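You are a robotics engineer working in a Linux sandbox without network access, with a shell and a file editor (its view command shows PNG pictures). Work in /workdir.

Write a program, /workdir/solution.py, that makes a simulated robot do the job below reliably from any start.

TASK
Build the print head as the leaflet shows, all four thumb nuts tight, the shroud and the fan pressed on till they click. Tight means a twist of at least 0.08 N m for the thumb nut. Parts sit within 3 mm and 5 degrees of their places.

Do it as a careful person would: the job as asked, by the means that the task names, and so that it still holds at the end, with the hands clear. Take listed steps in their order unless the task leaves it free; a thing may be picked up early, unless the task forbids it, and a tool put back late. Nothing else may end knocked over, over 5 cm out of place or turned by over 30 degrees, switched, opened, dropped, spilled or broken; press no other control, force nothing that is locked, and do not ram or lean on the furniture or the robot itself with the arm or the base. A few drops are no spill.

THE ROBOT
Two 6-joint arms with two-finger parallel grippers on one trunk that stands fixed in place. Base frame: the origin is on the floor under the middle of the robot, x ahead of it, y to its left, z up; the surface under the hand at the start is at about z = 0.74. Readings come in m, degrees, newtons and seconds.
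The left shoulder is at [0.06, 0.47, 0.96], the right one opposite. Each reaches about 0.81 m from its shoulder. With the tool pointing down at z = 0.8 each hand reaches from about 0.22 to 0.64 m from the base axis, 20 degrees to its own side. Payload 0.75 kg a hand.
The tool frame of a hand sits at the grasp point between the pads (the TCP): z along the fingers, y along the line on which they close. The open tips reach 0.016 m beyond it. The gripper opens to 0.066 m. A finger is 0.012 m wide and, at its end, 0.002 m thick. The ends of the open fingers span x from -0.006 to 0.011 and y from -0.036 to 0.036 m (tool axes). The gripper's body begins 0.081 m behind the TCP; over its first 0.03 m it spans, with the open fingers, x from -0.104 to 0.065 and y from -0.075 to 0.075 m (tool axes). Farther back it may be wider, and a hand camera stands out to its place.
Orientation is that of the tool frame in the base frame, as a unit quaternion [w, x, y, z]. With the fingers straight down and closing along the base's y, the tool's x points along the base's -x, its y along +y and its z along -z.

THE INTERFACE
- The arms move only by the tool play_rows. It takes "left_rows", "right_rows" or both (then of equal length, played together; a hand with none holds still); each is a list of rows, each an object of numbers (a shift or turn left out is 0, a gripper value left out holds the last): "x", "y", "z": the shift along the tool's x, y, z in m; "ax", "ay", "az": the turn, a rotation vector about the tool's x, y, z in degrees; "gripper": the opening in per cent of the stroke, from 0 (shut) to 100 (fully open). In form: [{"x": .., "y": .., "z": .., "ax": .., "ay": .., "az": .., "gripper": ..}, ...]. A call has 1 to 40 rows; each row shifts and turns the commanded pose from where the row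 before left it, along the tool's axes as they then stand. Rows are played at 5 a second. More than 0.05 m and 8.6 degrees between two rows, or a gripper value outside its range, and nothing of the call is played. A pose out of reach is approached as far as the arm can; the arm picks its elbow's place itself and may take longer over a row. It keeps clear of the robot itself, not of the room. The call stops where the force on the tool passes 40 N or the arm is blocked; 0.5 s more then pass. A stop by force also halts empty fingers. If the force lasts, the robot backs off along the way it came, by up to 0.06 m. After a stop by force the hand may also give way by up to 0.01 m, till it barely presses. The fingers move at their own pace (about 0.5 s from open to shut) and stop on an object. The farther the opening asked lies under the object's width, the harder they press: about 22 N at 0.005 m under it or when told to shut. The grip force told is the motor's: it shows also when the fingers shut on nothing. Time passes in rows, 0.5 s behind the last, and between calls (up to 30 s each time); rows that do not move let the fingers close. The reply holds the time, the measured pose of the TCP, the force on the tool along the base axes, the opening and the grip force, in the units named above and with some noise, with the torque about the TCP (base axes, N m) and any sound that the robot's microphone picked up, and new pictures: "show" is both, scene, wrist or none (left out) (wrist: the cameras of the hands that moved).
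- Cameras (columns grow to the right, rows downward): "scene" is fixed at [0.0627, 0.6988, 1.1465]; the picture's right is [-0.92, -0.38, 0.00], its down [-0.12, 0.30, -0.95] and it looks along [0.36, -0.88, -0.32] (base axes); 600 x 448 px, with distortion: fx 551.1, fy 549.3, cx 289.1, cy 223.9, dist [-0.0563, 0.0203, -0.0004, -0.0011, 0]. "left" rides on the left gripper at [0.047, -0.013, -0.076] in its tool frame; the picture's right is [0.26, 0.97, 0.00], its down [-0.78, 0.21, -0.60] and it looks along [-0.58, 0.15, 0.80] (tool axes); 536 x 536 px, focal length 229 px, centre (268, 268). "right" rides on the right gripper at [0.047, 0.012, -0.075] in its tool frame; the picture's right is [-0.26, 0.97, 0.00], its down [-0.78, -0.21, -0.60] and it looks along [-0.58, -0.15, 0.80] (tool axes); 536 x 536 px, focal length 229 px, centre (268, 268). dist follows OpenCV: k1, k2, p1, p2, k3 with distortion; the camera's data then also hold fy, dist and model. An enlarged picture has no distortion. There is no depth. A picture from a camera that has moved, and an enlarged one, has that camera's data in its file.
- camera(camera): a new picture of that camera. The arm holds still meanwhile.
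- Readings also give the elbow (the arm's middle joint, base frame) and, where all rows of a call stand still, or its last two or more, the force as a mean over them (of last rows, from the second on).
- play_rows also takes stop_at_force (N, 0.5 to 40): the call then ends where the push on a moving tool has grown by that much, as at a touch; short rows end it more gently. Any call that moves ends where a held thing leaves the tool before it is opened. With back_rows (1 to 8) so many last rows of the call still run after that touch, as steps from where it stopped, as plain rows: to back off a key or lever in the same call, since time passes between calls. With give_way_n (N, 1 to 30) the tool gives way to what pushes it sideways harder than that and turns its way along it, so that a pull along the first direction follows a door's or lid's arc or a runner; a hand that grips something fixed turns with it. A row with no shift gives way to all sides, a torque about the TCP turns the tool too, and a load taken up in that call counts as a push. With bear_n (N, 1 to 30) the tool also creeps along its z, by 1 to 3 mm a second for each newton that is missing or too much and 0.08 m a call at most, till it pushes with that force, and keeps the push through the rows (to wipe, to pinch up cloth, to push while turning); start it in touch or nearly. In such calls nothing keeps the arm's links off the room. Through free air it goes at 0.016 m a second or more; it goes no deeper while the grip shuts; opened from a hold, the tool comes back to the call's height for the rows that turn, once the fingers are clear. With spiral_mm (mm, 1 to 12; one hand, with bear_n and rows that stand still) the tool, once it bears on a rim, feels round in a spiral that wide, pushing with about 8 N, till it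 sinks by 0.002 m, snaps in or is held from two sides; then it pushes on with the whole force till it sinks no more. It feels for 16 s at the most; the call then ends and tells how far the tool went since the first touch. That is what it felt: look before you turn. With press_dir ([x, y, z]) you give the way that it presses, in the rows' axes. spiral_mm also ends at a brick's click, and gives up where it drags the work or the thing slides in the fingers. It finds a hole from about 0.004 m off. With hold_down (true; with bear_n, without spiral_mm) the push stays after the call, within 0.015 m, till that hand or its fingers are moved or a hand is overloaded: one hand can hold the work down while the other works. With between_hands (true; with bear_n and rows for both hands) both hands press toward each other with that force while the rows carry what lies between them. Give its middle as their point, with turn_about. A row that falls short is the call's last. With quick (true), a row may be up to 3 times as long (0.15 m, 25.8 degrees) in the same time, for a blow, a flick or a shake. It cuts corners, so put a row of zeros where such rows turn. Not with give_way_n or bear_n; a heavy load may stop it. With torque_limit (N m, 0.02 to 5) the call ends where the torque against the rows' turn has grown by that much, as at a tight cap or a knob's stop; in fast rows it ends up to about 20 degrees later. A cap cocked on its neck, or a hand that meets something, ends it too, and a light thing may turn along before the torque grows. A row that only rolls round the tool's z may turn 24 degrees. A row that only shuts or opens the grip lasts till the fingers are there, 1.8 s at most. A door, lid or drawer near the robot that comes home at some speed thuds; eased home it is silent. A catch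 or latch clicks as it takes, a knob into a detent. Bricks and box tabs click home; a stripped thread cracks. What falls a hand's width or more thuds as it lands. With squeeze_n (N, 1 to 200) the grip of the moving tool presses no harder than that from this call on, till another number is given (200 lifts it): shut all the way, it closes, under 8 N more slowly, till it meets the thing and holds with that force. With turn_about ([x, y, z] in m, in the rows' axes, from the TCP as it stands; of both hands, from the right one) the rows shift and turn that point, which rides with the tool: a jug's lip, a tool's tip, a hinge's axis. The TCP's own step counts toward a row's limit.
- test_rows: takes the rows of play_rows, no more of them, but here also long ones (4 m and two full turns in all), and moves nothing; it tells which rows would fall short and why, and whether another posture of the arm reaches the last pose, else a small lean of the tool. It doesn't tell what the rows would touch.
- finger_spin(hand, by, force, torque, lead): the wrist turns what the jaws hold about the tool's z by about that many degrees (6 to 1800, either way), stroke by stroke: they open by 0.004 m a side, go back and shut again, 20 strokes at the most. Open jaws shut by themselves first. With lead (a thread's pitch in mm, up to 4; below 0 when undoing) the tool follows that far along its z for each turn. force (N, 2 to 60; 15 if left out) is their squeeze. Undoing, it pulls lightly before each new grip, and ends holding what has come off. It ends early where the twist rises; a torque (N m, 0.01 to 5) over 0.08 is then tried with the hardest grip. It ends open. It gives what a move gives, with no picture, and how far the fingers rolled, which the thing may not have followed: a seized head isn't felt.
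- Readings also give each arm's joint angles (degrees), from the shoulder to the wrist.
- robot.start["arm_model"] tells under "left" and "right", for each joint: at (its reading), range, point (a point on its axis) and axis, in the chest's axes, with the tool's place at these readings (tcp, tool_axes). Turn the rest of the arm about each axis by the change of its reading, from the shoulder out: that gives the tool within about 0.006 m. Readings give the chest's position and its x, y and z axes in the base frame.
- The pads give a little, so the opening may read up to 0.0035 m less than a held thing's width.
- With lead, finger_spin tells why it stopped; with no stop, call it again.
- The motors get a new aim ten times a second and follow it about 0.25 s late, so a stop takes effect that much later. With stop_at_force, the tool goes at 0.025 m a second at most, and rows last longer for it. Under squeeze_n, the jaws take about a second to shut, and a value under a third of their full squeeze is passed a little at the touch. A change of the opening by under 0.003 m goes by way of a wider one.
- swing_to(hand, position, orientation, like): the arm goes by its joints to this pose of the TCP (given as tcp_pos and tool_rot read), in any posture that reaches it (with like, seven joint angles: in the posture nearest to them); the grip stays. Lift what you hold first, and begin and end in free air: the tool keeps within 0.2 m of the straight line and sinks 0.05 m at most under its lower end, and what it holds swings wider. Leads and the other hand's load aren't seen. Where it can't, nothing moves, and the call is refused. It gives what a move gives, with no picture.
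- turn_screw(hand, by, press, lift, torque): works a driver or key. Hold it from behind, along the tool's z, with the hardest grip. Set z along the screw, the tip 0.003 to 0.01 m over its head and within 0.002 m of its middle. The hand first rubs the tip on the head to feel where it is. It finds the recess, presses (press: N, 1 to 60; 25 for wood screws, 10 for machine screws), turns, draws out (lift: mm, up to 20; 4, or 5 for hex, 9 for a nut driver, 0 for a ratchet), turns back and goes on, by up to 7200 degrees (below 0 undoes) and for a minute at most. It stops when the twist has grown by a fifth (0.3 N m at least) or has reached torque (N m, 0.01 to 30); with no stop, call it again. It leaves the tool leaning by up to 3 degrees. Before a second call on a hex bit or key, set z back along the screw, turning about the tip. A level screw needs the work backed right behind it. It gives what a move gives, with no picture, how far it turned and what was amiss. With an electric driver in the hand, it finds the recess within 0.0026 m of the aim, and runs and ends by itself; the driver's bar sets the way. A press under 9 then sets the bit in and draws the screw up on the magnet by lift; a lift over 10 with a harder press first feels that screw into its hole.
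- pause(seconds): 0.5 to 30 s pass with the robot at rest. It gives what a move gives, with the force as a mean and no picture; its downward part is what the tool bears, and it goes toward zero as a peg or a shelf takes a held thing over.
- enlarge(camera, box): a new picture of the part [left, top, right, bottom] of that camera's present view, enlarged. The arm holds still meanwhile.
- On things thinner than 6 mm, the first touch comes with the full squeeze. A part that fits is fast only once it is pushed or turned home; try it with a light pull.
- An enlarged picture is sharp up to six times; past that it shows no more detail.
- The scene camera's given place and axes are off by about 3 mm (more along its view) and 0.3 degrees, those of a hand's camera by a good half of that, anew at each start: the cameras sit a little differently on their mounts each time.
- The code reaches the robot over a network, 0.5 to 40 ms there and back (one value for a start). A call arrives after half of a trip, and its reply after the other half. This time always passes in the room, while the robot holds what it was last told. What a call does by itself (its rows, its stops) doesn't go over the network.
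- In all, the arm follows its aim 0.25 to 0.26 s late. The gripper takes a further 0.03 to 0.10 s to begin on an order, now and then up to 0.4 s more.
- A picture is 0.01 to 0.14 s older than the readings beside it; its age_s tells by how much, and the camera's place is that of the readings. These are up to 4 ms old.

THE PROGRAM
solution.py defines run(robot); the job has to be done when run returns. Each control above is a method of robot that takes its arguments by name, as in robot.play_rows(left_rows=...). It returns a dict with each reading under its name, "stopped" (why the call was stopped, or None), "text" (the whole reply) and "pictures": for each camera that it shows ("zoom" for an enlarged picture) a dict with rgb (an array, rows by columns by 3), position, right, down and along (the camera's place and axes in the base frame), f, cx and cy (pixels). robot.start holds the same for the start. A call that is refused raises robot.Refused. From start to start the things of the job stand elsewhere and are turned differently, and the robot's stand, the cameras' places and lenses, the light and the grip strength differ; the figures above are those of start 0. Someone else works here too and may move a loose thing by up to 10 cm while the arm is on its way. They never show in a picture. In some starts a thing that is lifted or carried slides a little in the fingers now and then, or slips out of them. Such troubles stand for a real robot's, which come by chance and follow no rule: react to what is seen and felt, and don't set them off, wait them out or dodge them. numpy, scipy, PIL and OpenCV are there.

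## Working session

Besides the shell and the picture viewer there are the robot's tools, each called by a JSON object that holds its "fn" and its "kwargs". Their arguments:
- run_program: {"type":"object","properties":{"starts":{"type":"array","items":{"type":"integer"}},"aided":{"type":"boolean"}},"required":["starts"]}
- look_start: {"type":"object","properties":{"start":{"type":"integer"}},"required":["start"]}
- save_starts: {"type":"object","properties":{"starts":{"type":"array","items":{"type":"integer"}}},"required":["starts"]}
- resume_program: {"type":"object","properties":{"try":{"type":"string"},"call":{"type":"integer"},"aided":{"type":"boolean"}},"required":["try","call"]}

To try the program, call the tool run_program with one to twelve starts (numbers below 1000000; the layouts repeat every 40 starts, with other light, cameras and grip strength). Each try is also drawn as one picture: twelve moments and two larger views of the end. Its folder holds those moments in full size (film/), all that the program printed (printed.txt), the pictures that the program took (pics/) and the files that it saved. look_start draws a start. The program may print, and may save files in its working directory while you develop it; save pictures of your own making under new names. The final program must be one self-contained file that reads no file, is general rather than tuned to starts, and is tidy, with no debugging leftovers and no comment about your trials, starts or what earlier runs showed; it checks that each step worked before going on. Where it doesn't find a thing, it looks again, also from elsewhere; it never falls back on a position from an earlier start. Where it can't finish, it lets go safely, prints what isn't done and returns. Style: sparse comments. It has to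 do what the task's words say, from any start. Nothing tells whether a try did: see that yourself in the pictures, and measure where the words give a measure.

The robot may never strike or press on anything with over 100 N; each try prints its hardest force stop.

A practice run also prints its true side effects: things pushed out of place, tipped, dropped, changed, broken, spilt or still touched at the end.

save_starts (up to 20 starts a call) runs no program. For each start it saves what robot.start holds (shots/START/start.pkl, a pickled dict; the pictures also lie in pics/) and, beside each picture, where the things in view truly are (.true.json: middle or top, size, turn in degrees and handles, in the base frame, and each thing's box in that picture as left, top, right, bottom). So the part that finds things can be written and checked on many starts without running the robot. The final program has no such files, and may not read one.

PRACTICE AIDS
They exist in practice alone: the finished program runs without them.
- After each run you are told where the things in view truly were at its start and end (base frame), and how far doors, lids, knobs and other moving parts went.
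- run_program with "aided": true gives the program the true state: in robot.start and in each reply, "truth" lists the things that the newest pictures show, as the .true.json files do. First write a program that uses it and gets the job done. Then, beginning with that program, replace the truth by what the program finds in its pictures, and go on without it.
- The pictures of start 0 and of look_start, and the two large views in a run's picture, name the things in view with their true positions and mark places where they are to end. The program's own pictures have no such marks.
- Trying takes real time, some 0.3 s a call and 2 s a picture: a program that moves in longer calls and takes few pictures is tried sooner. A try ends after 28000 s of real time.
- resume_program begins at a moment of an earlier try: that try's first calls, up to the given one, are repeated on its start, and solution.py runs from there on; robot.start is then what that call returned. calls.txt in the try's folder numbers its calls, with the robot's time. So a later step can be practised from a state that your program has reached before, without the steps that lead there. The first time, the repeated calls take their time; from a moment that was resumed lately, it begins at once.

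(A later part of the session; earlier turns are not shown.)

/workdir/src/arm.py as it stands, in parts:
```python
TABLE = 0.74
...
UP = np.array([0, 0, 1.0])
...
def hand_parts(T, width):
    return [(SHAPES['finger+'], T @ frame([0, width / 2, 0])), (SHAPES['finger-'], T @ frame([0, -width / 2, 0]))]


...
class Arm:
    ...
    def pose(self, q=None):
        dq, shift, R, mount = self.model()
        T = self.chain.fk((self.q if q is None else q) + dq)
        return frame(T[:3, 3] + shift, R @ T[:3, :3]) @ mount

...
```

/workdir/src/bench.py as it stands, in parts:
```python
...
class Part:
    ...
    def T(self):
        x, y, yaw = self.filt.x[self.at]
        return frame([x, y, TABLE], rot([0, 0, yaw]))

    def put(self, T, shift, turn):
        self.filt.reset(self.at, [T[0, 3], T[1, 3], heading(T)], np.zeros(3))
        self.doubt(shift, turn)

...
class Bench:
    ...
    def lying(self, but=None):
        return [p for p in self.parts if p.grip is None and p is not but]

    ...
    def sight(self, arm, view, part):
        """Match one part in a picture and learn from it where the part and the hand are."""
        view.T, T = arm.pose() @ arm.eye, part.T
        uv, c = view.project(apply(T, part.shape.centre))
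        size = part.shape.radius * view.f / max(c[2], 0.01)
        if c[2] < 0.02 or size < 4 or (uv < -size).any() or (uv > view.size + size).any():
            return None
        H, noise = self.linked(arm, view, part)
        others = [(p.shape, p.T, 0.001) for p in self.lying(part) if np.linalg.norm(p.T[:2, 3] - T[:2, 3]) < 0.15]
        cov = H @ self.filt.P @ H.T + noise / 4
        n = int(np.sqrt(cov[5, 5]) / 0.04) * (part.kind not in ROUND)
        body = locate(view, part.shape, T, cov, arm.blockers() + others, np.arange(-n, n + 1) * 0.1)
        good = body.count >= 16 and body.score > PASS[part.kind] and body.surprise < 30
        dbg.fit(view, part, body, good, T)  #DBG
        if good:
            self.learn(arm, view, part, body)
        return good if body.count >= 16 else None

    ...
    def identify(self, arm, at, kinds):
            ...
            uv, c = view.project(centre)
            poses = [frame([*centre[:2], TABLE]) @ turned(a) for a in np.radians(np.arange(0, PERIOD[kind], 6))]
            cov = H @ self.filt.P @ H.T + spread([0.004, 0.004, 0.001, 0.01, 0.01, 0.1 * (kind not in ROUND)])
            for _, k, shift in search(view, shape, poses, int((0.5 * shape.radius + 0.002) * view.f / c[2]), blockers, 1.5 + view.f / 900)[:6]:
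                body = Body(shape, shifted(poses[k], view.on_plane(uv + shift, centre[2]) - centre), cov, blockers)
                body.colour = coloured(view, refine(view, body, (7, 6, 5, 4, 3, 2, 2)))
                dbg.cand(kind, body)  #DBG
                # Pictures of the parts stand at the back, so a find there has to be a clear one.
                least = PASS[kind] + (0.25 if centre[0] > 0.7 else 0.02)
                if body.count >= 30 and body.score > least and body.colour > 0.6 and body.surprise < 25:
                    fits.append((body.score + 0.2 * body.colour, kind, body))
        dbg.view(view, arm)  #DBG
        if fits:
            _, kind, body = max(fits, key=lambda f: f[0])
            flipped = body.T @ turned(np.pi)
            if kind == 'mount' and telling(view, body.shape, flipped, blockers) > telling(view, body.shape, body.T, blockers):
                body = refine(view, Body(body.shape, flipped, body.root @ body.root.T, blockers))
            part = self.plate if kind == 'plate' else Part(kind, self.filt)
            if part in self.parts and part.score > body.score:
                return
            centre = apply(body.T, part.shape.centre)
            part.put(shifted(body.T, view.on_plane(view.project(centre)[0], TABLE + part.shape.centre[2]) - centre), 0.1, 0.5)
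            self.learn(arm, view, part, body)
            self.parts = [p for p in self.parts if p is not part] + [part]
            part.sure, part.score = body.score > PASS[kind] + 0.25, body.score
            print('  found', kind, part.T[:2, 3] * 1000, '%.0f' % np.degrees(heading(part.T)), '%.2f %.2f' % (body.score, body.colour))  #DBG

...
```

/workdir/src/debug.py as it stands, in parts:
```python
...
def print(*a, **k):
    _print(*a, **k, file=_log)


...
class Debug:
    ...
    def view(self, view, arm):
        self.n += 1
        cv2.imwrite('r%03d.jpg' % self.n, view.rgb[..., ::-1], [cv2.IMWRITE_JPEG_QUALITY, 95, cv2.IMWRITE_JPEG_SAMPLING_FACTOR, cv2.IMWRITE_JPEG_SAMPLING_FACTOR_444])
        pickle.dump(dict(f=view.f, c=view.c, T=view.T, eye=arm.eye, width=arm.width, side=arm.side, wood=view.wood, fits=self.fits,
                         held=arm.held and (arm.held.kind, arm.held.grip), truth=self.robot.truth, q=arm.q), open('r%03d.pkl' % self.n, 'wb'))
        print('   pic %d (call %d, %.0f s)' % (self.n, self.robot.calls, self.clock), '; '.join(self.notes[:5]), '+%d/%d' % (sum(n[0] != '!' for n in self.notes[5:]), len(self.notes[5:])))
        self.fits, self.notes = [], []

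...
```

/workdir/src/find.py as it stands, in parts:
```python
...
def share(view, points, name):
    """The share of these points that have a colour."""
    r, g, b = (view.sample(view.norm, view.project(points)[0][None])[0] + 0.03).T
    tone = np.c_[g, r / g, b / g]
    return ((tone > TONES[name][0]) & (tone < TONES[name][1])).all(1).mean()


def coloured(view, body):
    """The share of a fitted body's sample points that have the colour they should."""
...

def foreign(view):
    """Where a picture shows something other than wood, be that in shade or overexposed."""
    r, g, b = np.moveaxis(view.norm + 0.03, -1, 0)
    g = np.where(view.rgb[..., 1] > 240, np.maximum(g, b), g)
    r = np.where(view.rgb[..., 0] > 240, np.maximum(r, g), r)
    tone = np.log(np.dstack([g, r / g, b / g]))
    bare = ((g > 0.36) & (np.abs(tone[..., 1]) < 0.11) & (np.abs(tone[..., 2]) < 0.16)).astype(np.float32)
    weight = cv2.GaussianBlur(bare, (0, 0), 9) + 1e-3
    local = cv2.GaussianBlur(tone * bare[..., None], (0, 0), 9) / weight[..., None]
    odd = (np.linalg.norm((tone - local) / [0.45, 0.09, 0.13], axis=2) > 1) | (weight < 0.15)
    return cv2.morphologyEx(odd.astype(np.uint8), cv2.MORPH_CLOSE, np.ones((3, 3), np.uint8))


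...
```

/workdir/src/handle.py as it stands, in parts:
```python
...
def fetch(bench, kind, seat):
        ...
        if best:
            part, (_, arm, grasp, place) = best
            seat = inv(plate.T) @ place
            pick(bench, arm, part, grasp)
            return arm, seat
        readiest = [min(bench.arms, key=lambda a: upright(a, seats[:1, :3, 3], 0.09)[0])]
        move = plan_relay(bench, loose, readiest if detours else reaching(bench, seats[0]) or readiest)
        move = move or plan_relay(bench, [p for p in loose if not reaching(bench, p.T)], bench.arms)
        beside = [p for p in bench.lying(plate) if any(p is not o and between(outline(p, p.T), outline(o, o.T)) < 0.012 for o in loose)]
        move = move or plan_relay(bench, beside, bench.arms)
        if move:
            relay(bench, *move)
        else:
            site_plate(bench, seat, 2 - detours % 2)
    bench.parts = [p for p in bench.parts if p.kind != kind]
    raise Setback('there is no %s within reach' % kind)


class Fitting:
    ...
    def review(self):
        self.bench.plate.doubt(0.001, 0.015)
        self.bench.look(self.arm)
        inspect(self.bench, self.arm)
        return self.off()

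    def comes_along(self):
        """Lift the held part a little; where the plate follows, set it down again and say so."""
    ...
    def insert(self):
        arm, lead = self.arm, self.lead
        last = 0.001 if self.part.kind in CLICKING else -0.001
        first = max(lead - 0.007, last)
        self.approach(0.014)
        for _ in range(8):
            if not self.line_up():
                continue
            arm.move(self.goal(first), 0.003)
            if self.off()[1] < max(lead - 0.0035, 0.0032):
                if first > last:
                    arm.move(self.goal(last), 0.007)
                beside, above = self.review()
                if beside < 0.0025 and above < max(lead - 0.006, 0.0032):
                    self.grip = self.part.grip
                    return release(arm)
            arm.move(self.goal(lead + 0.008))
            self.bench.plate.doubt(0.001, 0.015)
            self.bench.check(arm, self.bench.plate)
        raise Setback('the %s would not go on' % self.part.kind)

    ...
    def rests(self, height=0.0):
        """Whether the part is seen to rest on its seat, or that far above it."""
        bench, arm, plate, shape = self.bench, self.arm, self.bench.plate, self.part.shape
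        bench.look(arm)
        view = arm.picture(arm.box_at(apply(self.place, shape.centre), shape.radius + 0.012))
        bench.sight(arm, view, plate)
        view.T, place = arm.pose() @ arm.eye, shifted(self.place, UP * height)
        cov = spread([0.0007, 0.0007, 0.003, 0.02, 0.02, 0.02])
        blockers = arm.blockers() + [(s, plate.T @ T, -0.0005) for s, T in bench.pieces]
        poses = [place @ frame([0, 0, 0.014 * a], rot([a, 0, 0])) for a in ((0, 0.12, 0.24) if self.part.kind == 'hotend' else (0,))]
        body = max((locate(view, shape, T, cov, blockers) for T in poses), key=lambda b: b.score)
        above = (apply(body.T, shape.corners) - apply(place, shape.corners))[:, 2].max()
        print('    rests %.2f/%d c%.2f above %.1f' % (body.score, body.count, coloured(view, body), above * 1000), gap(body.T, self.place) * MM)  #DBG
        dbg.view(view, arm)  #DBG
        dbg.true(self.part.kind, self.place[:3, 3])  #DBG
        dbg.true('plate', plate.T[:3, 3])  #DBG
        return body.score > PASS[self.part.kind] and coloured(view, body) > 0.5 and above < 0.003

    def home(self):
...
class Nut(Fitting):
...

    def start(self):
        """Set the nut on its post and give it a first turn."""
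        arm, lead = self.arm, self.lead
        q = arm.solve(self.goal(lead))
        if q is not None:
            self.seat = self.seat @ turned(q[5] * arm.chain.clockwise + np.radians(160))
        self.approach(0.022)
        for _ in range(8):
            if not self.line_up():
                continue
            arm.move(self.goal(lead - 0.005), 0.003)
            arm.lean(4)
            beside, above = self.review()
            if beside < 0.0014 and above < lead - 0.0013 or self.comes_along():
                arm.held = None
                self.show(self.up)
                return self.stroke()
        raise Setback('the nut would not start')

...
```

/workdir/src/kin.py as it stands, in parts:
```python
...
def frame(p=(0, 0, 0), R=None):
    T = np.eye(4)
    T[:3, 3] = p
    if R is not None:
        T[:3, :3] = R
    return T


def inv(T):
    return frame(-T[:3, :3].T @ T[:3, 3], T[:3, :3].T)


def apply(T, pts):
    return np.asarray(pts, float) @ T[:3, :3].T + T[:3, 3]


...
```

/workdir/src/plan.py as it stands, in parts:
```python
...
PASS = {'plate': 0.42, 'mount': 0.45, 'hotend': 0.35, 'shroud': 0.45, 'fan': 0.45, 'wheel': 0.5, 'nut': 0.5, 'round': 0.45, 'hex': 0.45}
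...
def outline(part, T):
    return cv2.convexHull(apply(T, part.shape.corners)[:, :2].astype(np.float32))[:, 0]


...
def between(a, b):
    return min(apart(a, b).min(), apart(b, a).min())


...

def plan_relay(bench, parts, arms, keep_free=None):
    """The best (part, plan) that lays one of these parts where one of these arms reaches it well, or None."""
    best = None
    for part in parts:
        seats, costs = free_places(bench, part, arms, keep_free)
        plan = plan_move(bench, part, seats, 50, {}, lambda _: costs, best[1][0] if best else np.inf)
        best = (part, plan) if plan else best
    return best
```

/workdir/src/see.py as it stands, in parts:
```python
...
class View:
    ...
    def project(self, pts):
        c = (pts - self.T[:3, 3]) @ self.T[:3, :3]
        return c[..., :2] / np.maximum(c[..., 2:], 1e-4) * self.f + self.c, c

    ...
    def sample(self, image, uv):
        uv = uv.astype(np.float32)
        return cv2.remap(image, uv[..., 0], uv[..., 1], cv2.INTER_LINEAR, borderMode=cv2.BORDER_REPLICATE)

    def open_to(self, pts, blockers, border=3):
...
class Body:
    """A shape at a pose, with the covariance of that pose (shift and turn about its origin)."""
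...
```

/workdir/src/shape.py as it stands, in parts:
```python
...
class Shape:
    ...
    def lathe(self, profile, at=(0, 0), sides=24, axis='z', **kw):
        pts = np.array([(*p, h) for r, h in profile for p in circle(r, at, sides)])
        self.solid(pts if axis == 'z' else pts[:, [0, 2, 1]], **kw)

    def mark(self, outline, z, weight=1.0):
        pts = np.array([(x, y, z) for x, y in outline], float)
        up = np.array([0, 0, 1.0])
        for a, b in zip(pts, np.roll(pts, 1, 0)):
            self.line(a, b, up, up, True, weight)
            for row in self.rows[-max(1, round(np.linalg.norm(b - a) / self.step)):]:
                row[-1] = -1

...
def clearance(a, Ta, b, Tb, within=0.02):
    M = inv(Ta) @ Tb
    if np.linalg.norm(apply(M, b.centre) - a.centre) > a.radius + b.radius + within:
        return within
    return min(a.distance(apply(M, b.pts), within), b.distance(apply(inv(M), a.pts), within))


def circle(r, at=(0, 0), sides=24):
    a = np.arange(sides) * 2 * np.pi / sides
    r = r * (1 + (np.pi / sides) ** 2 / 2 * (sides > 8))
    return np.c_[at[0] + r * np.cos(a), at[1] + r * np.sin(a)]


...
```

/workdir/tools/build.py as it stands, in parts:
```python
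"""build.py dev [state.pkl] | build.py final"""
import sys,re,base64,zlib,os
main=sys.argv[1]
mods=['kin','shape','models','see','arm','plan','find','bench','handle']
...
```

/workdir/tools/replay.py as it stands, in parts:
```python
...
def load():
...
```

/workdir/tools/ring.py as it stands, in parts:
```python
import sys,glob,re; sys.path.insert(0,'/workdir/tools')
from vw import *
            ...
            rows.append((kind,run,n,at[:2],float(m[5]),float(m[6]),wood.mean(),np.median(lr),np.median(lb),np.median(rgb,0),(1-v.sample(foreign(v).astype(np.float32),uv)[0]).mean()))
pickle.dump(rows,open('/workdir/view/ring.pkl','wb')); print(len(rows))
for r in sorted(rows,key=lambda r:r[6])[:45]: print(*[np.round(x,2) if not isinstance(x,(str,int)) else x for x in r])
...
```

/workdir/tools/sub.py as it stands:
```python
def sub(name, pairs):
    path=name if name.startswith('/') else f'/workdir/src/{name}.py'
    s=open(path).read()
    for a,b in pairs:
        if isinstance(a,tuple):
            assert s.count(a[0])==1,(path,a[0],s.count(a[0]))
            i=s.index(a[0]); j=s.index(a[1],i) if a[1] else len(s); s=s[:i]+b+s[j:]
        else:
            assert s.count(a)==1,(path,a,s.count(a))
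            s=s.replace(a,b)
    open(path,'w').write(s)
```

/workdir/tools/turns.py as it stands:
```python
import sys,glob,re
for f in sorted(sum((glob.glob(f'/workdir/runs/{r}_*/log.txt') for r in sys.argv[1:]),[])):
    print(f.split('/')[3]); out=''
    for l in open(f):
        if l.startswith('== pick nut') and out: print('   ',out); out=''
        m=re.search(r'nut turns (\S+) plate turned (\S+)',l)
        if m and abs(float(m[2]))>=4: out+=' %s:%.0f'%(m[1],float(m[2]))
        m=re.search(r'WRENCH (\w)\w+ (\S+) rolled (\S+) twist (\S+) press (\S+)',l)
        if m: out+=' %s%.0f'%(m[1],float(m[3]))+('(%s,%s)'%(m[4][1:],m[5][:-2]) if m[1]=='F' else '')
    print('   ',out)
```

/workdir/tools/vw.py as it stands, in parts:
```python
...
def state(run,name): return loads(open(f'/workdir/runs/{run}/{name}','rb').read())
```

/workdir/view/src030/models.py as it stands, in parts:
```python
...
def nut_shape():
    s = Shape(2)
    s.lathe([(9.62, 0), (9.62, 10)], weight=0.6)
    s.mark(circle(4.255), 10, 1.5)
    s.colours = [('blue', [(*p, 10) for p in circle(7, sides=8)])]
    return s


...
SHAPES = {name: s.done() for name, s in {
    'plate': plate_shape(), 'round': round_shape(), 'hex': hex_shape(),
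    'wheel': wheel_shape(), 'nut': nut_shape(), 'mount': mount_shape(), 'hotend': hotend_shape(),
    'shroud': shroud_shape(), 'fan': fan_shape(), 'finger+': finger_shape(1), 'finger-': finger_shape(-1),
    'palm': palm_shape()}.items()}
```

View /workdir/view/ov.png

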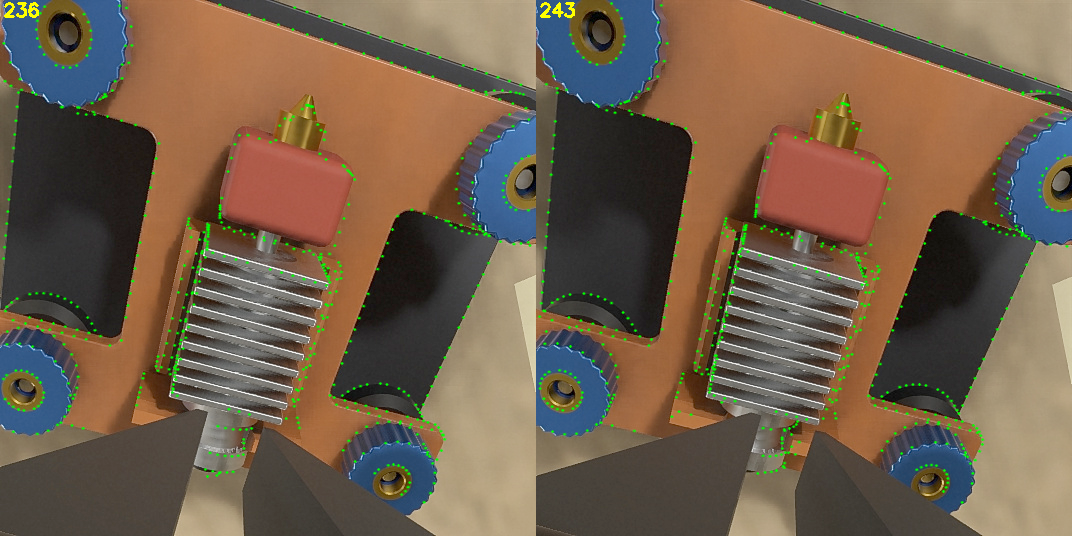

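```bash
cd /workdir; cp -r src src_038; cat > /tmp/p.py <<'EOF'
import sys; sys.path.insert(0,'/workdir/tools')
from sub import sub
sub('models',[("""    s.lathe([(9.62, 0), (9.62, 10)], weight=0.6)
    s.mark(circle(4.255), 10, 1.5)""","""    s.lathe([(9.52, 0), (9.52, 10)], weight=0.6)
    s.mark(circle(4.21), 10, 1.5)""")])
sub('find',[("""def foreign(view):""","""def on_paper(view, body):
    \"\"\"Whether the ground round a body is bluer than the wood.\"\"\"
    ring = apply(body.T, [(*p, 0) for p in circle(body.shape.radius + 0.005, sides=24)])
    uv = view.project(ring)[0][None]
    told = view.open_to(ring, [(body.shape, body.T, 0.001), *body.blockers]) & (view.sample(view.rgb, uv)[0, :, 0] < 245)
    r, _, b = (view.sample(view.norm, uv)[0, told] + 0.03).T
    return told.sum() > 5 and np.median(b / r) > 1.12


def brassy(view, body):
    \"\"\"A hex spacer looks like a round one while its top glares.\"\"\"
    return share(view, apply(body.T, np.array(body.shape.colours[0][1]) / 1000), 'brass') > 0.5


def foreign(view):""")])
sub('bench',[("""        good = body.count >= 16 and body.score > PASS[part.kind] and body.surprise < 30
""","""        good = body.count >= 16 and body.score > PASS[part.kind] and body.surprise < 30 and not (part.kind == 'round' and brassy(view, body))
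"""),
("""                least = PASS[kind] + (0.25 if centre[0] > 0.7 else 0.02)
""","""                least = PASS[kind] + (0.28 if centre[0] > 0.7 or on_paper(view, body) else 0.02)
"""),
("'%.2f %.2f' % (body.score, body.colour))","'%.2f %.2f' % (body.score, getattr(body, 'colour', -1)))")])
sub('plan',[("""def plan_relay(bench, parts, arms, keep_free=None):""","""def plan_relay(bench, parts, arms, keep_free=None):""")])
open('/workdir/src/plan.py','a').write('''

def plan_clearing(bench, parts):
    """The best (part, plan) that takes away something that keeps the hands from these parts, or None."""
    everything, bench.parts = bench.parts, parts + [bench.plate]
    move = plan_relay(bench, parts, bench.arms)
    bench.parts = everything
    others = [p for p in bench.lying(bench.plate) if p not in parts]
    if move:
        part, (_, _, grasp, _) = move
        hand = hand_parts(part.T @ grasp.onto, grasp.opening) + [(SHAPES['palm'], part.T @ grasp.onto)]
        points = np.vstack([apply(T, shape.pts) for shape, T in hand])
        low = cv2.convexHull(points[points[:, 2] < TABLE + 0.045, :2].astype(np.float32))[:, 0]
        blocking = [p for p in others if min(clearance(shape, T, p.shape, p.T) for shape, T in hand) < 0.005]
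        move = plan_relay(bench, blocking, bench.arms, low)
    beside = [p for p in bench.lying(bench.plate) if any(p is not o and between(outline(p, p.T), outline(o, o.T)) < 0.012 for o in parts)]
    return move or plan_relay(bench, beside, bench.arms)
''')
sub('handle',[("""        beside = [p for p in bench.lying(plate) if any(p is not o and between(outline(p, p.T), outline(o, o.T)) < 0.012 for o in loose)]
        move = move or plan_relay(bench, beside, bench.arms)
""","""        move = move or plan_clearing(bench, loose)
"""),
("""coloured(view, body) > 0.5 and above < 0.003
""","""coloured(view, body) > 0.5 and above < (0.0055 if len(poses) > 1 else 0.003)
"""),
("""    def start(self):
        \"\"\"Set the nut on its post""","""    def threaded(self):
        \"\"\"Whether the nut is seen at the very start of the thread; across the line of sight that shows best.\"\"\"
        beside, above = self.review()
        hand = self.arm.pose()
        top = apply(hand @ self.part.grip, UP * 0.008)
        ray = top - apply(hand, self.arm.eye[:3, 3])
        across = np.linalg.norm(np.cross(top - apply(self.place, UP * 0.014), ray)) / np.linalg.norm(ray)
        print('    across %.2f' % (across * 1000))  #DBG
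        return across < 0.0007 and beside < 0.0014 and above < self.lead - 0.0006

    def start(self):
        \"\"\"Set the nut on its post"""),
("""            beside, above = self.review()
            if beside < 0.0014 and above < lead - 0.0013 or self.comes_along():""","""            if self.threaded() or self.comes_along():""")])
EOF
python3 /tmp/p.py; sed -n 1,122p src/shape.py; python3 tools/build.py dev
```

```text
import cv2
from scipy.spatial import ConvexHull, cKDTree


class Shape:
    """Convex solids (mm) with points along their edges, for matching against pictures."""

    def __init__(self, step=1.5):
        self.step, self.solids, self.rows, self.colours = step, [], [], []

    def line(self, a, b, n1, n2, sharp=True, weight=1.0):
        length = np.linalg.norm(b - a)
        count = max(1, round(length / self.step))
        for t in (np.arange(count) + 0.5) / count:
            self.rows.append(np.r_[a + t * (b - a), (b - a) / length, n1, n2, sharp, weight, len(self.solids)])

    def solid(self, corners, weight=1.0, inner=1.0):
        corners = np.array(corners, float)
        hull = ConvexHull(corners)
        planes, face = np.unique(hull.equations.round(4) + 0.0, axis=0, return_inverse=True)
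        face = face.ravel()
        for i, others in enumerate(hull.neighbors if weight else []):
            for k, j in enumerate(others):
                n1, n2 = planes[face[i], :3], planes[face[j], :3]
                if i < j and n1 @ n2 < 0.9995:
                    a, b = corners[np.delete(hull.simplices[i], k)]
                    self.line(a, b, n1, n2, inner * (n1 @ n2 < 0.85), weight)
        centre = corners.mean(0)
        self.solids.append((planes, centre, np.linalg.norm(corners - centre, axis=1).max(), corners[hull.vertices]))

    def prism(self, outline, z0, z1, **kw):
        self.solid([(x, y, z) for x, y in outline for z in (z0, z1)], **kw)

    def box(self, x0, x1, y0, y1, z0, z1, **kw):
        self.prism([(x0, y0), (x1, y0), (x1, y1), (x0, y1)], z0, z1, **kw)

    def lathe(self, profile, at=(0, 0), sides=24, axis='z', **kw):
        pts = np.array([(*p, h) for r, h in profile for p in circle(r, at, sides)])
        self.solid(pts if axis == 'z' else pts[:, [0, 2, 1]], **kw)

    def mark(self, outline, z, weight=1.0):
        pts = np.array([(x, y, z) for x, y in outline], float)
        up = np.array([0, 0, 1.0])
        for a, b in zip(pts, np.roll(pts, 1, 0)):
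            self.line(a, b, up, up, True, weight)
            for row in self.rows[-max(1, round(np.linalg.norm(b - a) / self.step)):]:
                row[-1] = -1

    def done(self):
        rows = np.array(self.rows)
        for k, (planes, *_) in enumerate(self.solids):
            depth = (rows[:, :3] @ planes[:, :3].T + planes[:, 3]).max(1)
            rows = rows[(depth > 0.05) | (rows[:, -1] == k) | (rows[:, -1] < 0)]
        self.pts, self.dirs, self.n1, self.n2 = rows[:, :3] / 1000, rows[:, 3:6], rows[:, 6:9], rows[:, 9:12]
        self.sharp, self.weight = rows[:, 12], rows[:, 13]
        self.solids = [(p * [1, 1, 1, 0.001], c / 1000, r / 1000, v / 1000) for p, c, r, v in self.solids]
        return self.measured()

    @staticmethod
    def joined(pieces):
        s = Shape()
        s.pts = np.vstack([apply(T, p.pts) for p, T in pieces])
        s.dirs, s.n1, s.n2 = (np.vstack([getattr(p, k) @ T[:3, :3].T for p, T in pieces]) for k in ('dirs', 'n1', 'n2'))
        s.sharp, s.weight = (np.concatenate([getattr(p, k) for p, _ in pieces]) for k in ('sharp', 'weight'))
        s.solids = [(planes @ inv(T), apply(T, c), r, apply(T, v)) for p, T in pieces for planes, c, r, v in p.solids]
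        s.colours = [(name, apply(T, np.array(at) / 1000) * 1000) for p, T in pieces for name, at in p.colours]
        return s.measured()

    def measured(self):
        self.corners = np.vstack([s[3] for s in self.solids])
        self.centre = (self.corners.min(0) + self.corners.max(0)) / 2
        self.radius = np.linalg.norm(self.corners - self.centre, axis=1).max()
        return self

    def hides(self, eye, pts, margin=0.0):
        """Which of the points lie behind this shape, seen from the eye (both in its frame)."""
        hidden = np.zeros(len(pts), bool)
        rays = pts - eye
        length = np.linalg.norm(rays, axis=1)
        rays = rays / length[:, None]
        for planes, centre, radius, _ in self.solids:
            c = centre - eye
            near = np.flatnonzero(~hidden & (c @ c - (rays @ c) ** 2 < (radius + abs(margin)) ** 2))
            if len(near):
                slope = rays[near] @ planes[:, :3].T
                with np.errstate(divide='ignore', invalid='ignore'):
                    t = (margin - planes[:, 3] - planes[:, :3] @ eye) / slope
                enter = np.where(slope < 0, t, 0).max(1)
                leave = np.where(slope > 0, t, np.inf).min(1)
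                hidden[near] = enter < np.minimum(leave, length[near] - max(2 * margin, 0))
        return hidden

    def distance(self, pts, within=0.02):
        """A lower bound of the distance from the nearest of the points to this shape."""
        least = within
        for planes, centre, radius, _ in self.solids:
            near = pts[((pts - centre) ** 2).sum(1) < (radius + within) ** 2]
            if len(near):
                least = min(least, (near @ planes[:, :3].T + planes[:, 3]).max(1).min())
        return least


def clearance(a, Ta, b, Tb, within=0.02):
    M = inv(Ta) @ Tb
    if np.linalg.norm(apply(M, b.centre) - a.centre) > a.radius + b.radius + within:
        return within
    return min(a.distance(apply(M, b.pts), within), b.distance(apply(inv(M), a.pts), within))


def circle(r, at=(0, 0), sides=24):
    a = np.arange(sides) * 2 * np.pi / sides
    r = r * (1 + (np.pi / sides) ** 2 / 2 * (sides > 8))
    return np.c_[at[0] + r * np.cos(a), at[1] + r * np.sin(a)]


def rounded(x0, x1, y0, y1, r):
    out = []
    for k, (x, y) in enumerate([(x1 - r, y1 - r), (x0 + r, y1 - r), (x0 + r, y0 + r), (x1 - r, y0 + r)]):
        a = (k + np.linspace(0, 1, 5)) * np.pi / 2
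        out += list(np.c_[x + r * np.cos(a), y + r * np.sin(a)])
    return out

2281 lines
```

```bash
cd /workdir; grep -l 'slipped' runs/*/log.txt runs/*/printed.txt 2>/dev/null; grep -h 'Trying' runs/03[5-8]*/log.txt | sort | uniq -c | sort -rn; cat > /tmp/t.py <<'EOF'
import sys,glob,re,time; sys.path.insert(0,'/workdir/tools')
from vw import *
b=state('038_start25','state_0321_wheel.pkl')
loose=[p for p in b.lying() if p.kind=='wheel']
t=time.time(); m=plan_clearing(b,loose); print(time.time()-t, m[0].kind, m[1][0], m[1][1].side, m[1][3][:2,3])
m[0].put(m[1][3],.001,.01); m=plan_relay(b,loose,b.arms); print(m[0].kind,m[1][0],m[1][1].side,m[1][2].tilt,m[1][3][:2,3])
rows=pickle.load(open('/workdir/view/ring.pkl','rb'))
for r in rows:
    v,mm=view(r[1],r[2]); body=Body(SHAPES[r[0]],frame([*r[3],.74]),np.eye(6),[(s,F,.001) for s,F in hand_parts(v.T@inv(mm['eye']),mm['width'])])
    if on_paper(v,body): print('paper',r[:6])
    elif r[0]=='round' and r[3][0]>.64: print('missed',r[:6])
EOF
python3 /tmp/t.py
```

```text
     31 Trying again: there is no nut within reach.
      8 Trying again: there is no wheel within reach.
      8 Trying again: there is no hotend within reach.
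      8 Trying again: there is no hex within reach.
      8 Trying again: the plate did not come down to the table.
      6 Trying again: the round is not where it was.
      5 Trying again: the nut is not where it was.
      4 Trying again: the fan did not come down to the table.
      3 Trying again: the nut is not on its post.
      3 Trying again: the mount is not where it was.
      2 Trying again: the wheel is not where it was.
      2 Trying again: the fan is not where it was.
      1 Trying again: the round would not go on.
      1 Trying again: the plate is not where it was.
      1 Trying again: the hex is not where it was.
      1 Trying again: the fingers missed the nut.
      1 Trying again: the fan would not go on.
0.23284435272216797 shroud 4.1744073960022225 right [ 0.49 -0.26]
wheel 12.686659926368971 right 44 [ 0.35 -0.18]
missed ('round', '036_start19', 86, array([ 0.65, -0.18]), 0.76, 1.0)
paper ('round', '038_start20', 154, array([0.61, 0.38]), 0.57, 0.62)
paper ('round', '038_start23', 25, array([0.69, 0.17]), 0.63, 0.75)
paper ('round', '038_start23', 28, array([0.68, 0.23]), 0.58, 0.88)
paper ('round', '038_start23', 40, array([0.67, 0.21]), 0.48, 0.88)
paper ('round', '038_start23', 42, array([0.65, 0.17]), 0.59, 0.62)
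paper ('round', '038_start23', 43, array([0.67, 0.15]), 0.54, 0.75)
paper ('round', '038_start23', 108, array([0.69, 0.19]), 0.54, 0.75)
```

```bash
cd /workdir; for s in 83 98 20 21 22 23 24 26 29; do echo -n "$s: "; grep WRENCH runs/038_start$s/log.txt | awk '{printf "%s/%s/%s  ", substr($2,1,1), $3, $5}'; echo; done; python3 tools/turns.py 038 | tail -20; (for n in 100 101 102 103 104 105; do timeout 250 python3 tools/fake.py $n; done > /tmp/f1.txt 2>&1 &) ; for n in 106 107 108 109 110 111; do timeout 250 python3 tools/fake.py $n; done; sleep 5; cat /tmp/f1.txt
```

```text
83: T/0.11/18.7  T/0.11/9.7  F/0.11/44.4  T/0.11/23.9  T/0.11/18.2  
98: T/0.11/9.9  T/0.11/13.4  T/0.11/14.5  T/0.11/8.7  
20: T/0.11/4.3  T/0.11/5.9  T/0.11/17.2  T/0.11/10.2  
21: T/0.11/8.2  T/0.11/21.7  T/0.11/11.3  T/0.11/20.9  
22: F/0.11/44.1  T/0.11/33.3  T/0.11/12.1  T/0.11/31.2  F/0.11/44.0  T/0.11/6.2  
23: T/0.11/16.7  T/0.11/38.1  T/0.11/16.3  T/0.11/5.6  
24: T/0.11/12.4  T/0.11/17.9  T/0.11/14.1  
26: T/0.11/27.9  T/0.11/3.0  T/0.11/15.0  T/0.11/33.7  
29: T/0.11/22.0  T/0.11/15.6  T/0.11/6.2  T/0.11/15.7  
     0.83:-28 1.71:-17 4.47:-6 T34 5.97:-10
038_start27
    
038_start28
    
038_start29
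     T22
     0.85:-23 T16
     0.86:-16 T6
     T16
038_start83
     0.89:-6 T19
     0.88:-10 T10
     0.89:-7 F44(.139,23) T24
     T18
038_start98
     T10
     4.60:-8 T13
     T14
     T9
106 21 [('plate', 10), ('hex', 10), ('hex', 44), ('wheel', 10), ('wheel', 10), ('nut', 20), ('nut', 30), ('fan', 10)] 2 1 ['END clock 780 calls 601 real 17']
107 25 [('round', 10), ('hex', 38), ('wheel', 20), ('mount', 20), ('nut', 10), ('nut', 48), ('shroud', 30)] 0 0 ['END clock 845 calls 666 real 15']
108 27 [('plate', 10), ('hex', 10), ('hex', 48), ('mount', 10), ('nut', 10), ('nut', 30), ('nut', 48), ('shroud', 20), ('fan', 10)] 1 0 ['END clock 880 calls 697 real 18']
109 21 [('wheel', 10), ('nut', 20), ('nut', 38), ('nut', 44), ('shroud', 10)] 2 0 ['END clock 783 calls 607 real 18']
110 20 [('plate', 10), ('round', 10), ('hex', 10), ('nut', 38)] 3 1 ['END clock 783 calls 590 real 19']
111 18 [('plate', 10), ('wheel', 10), ('wheel', 10), ('wheel', 10), ('wheel', 10)] 2 1 ['END clock 724 calls 558 real 17']
100 21 [('plate', 20), ('round', 10), ('wheel', 20), ('nut', 20), ('nut', 30)] 3 1 ['END clock 797 calls 606 real 21']
101 22 [('hex', 10), ('hex', -20), ('hex', 10), ('wheel', 10), ('wheel', 10), ('hotend', 48), ('fan', 30)] 3 1 ['END clock 802 calls 616 real 21']
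102 24 [('plate', 38), ('wheel', 20), ('wheel', 30), ('nut', 20), ('shroud', -30)] 1 0 ['END clock 843 calls 655 real 17']
103 27 [('plate', 10), ('round', 10), ('wheel', 10), ('nut', 30), ('hotend', 10), ('shroud', 20)] 2 0 ['END clock 869 calls 696 real 20']
```

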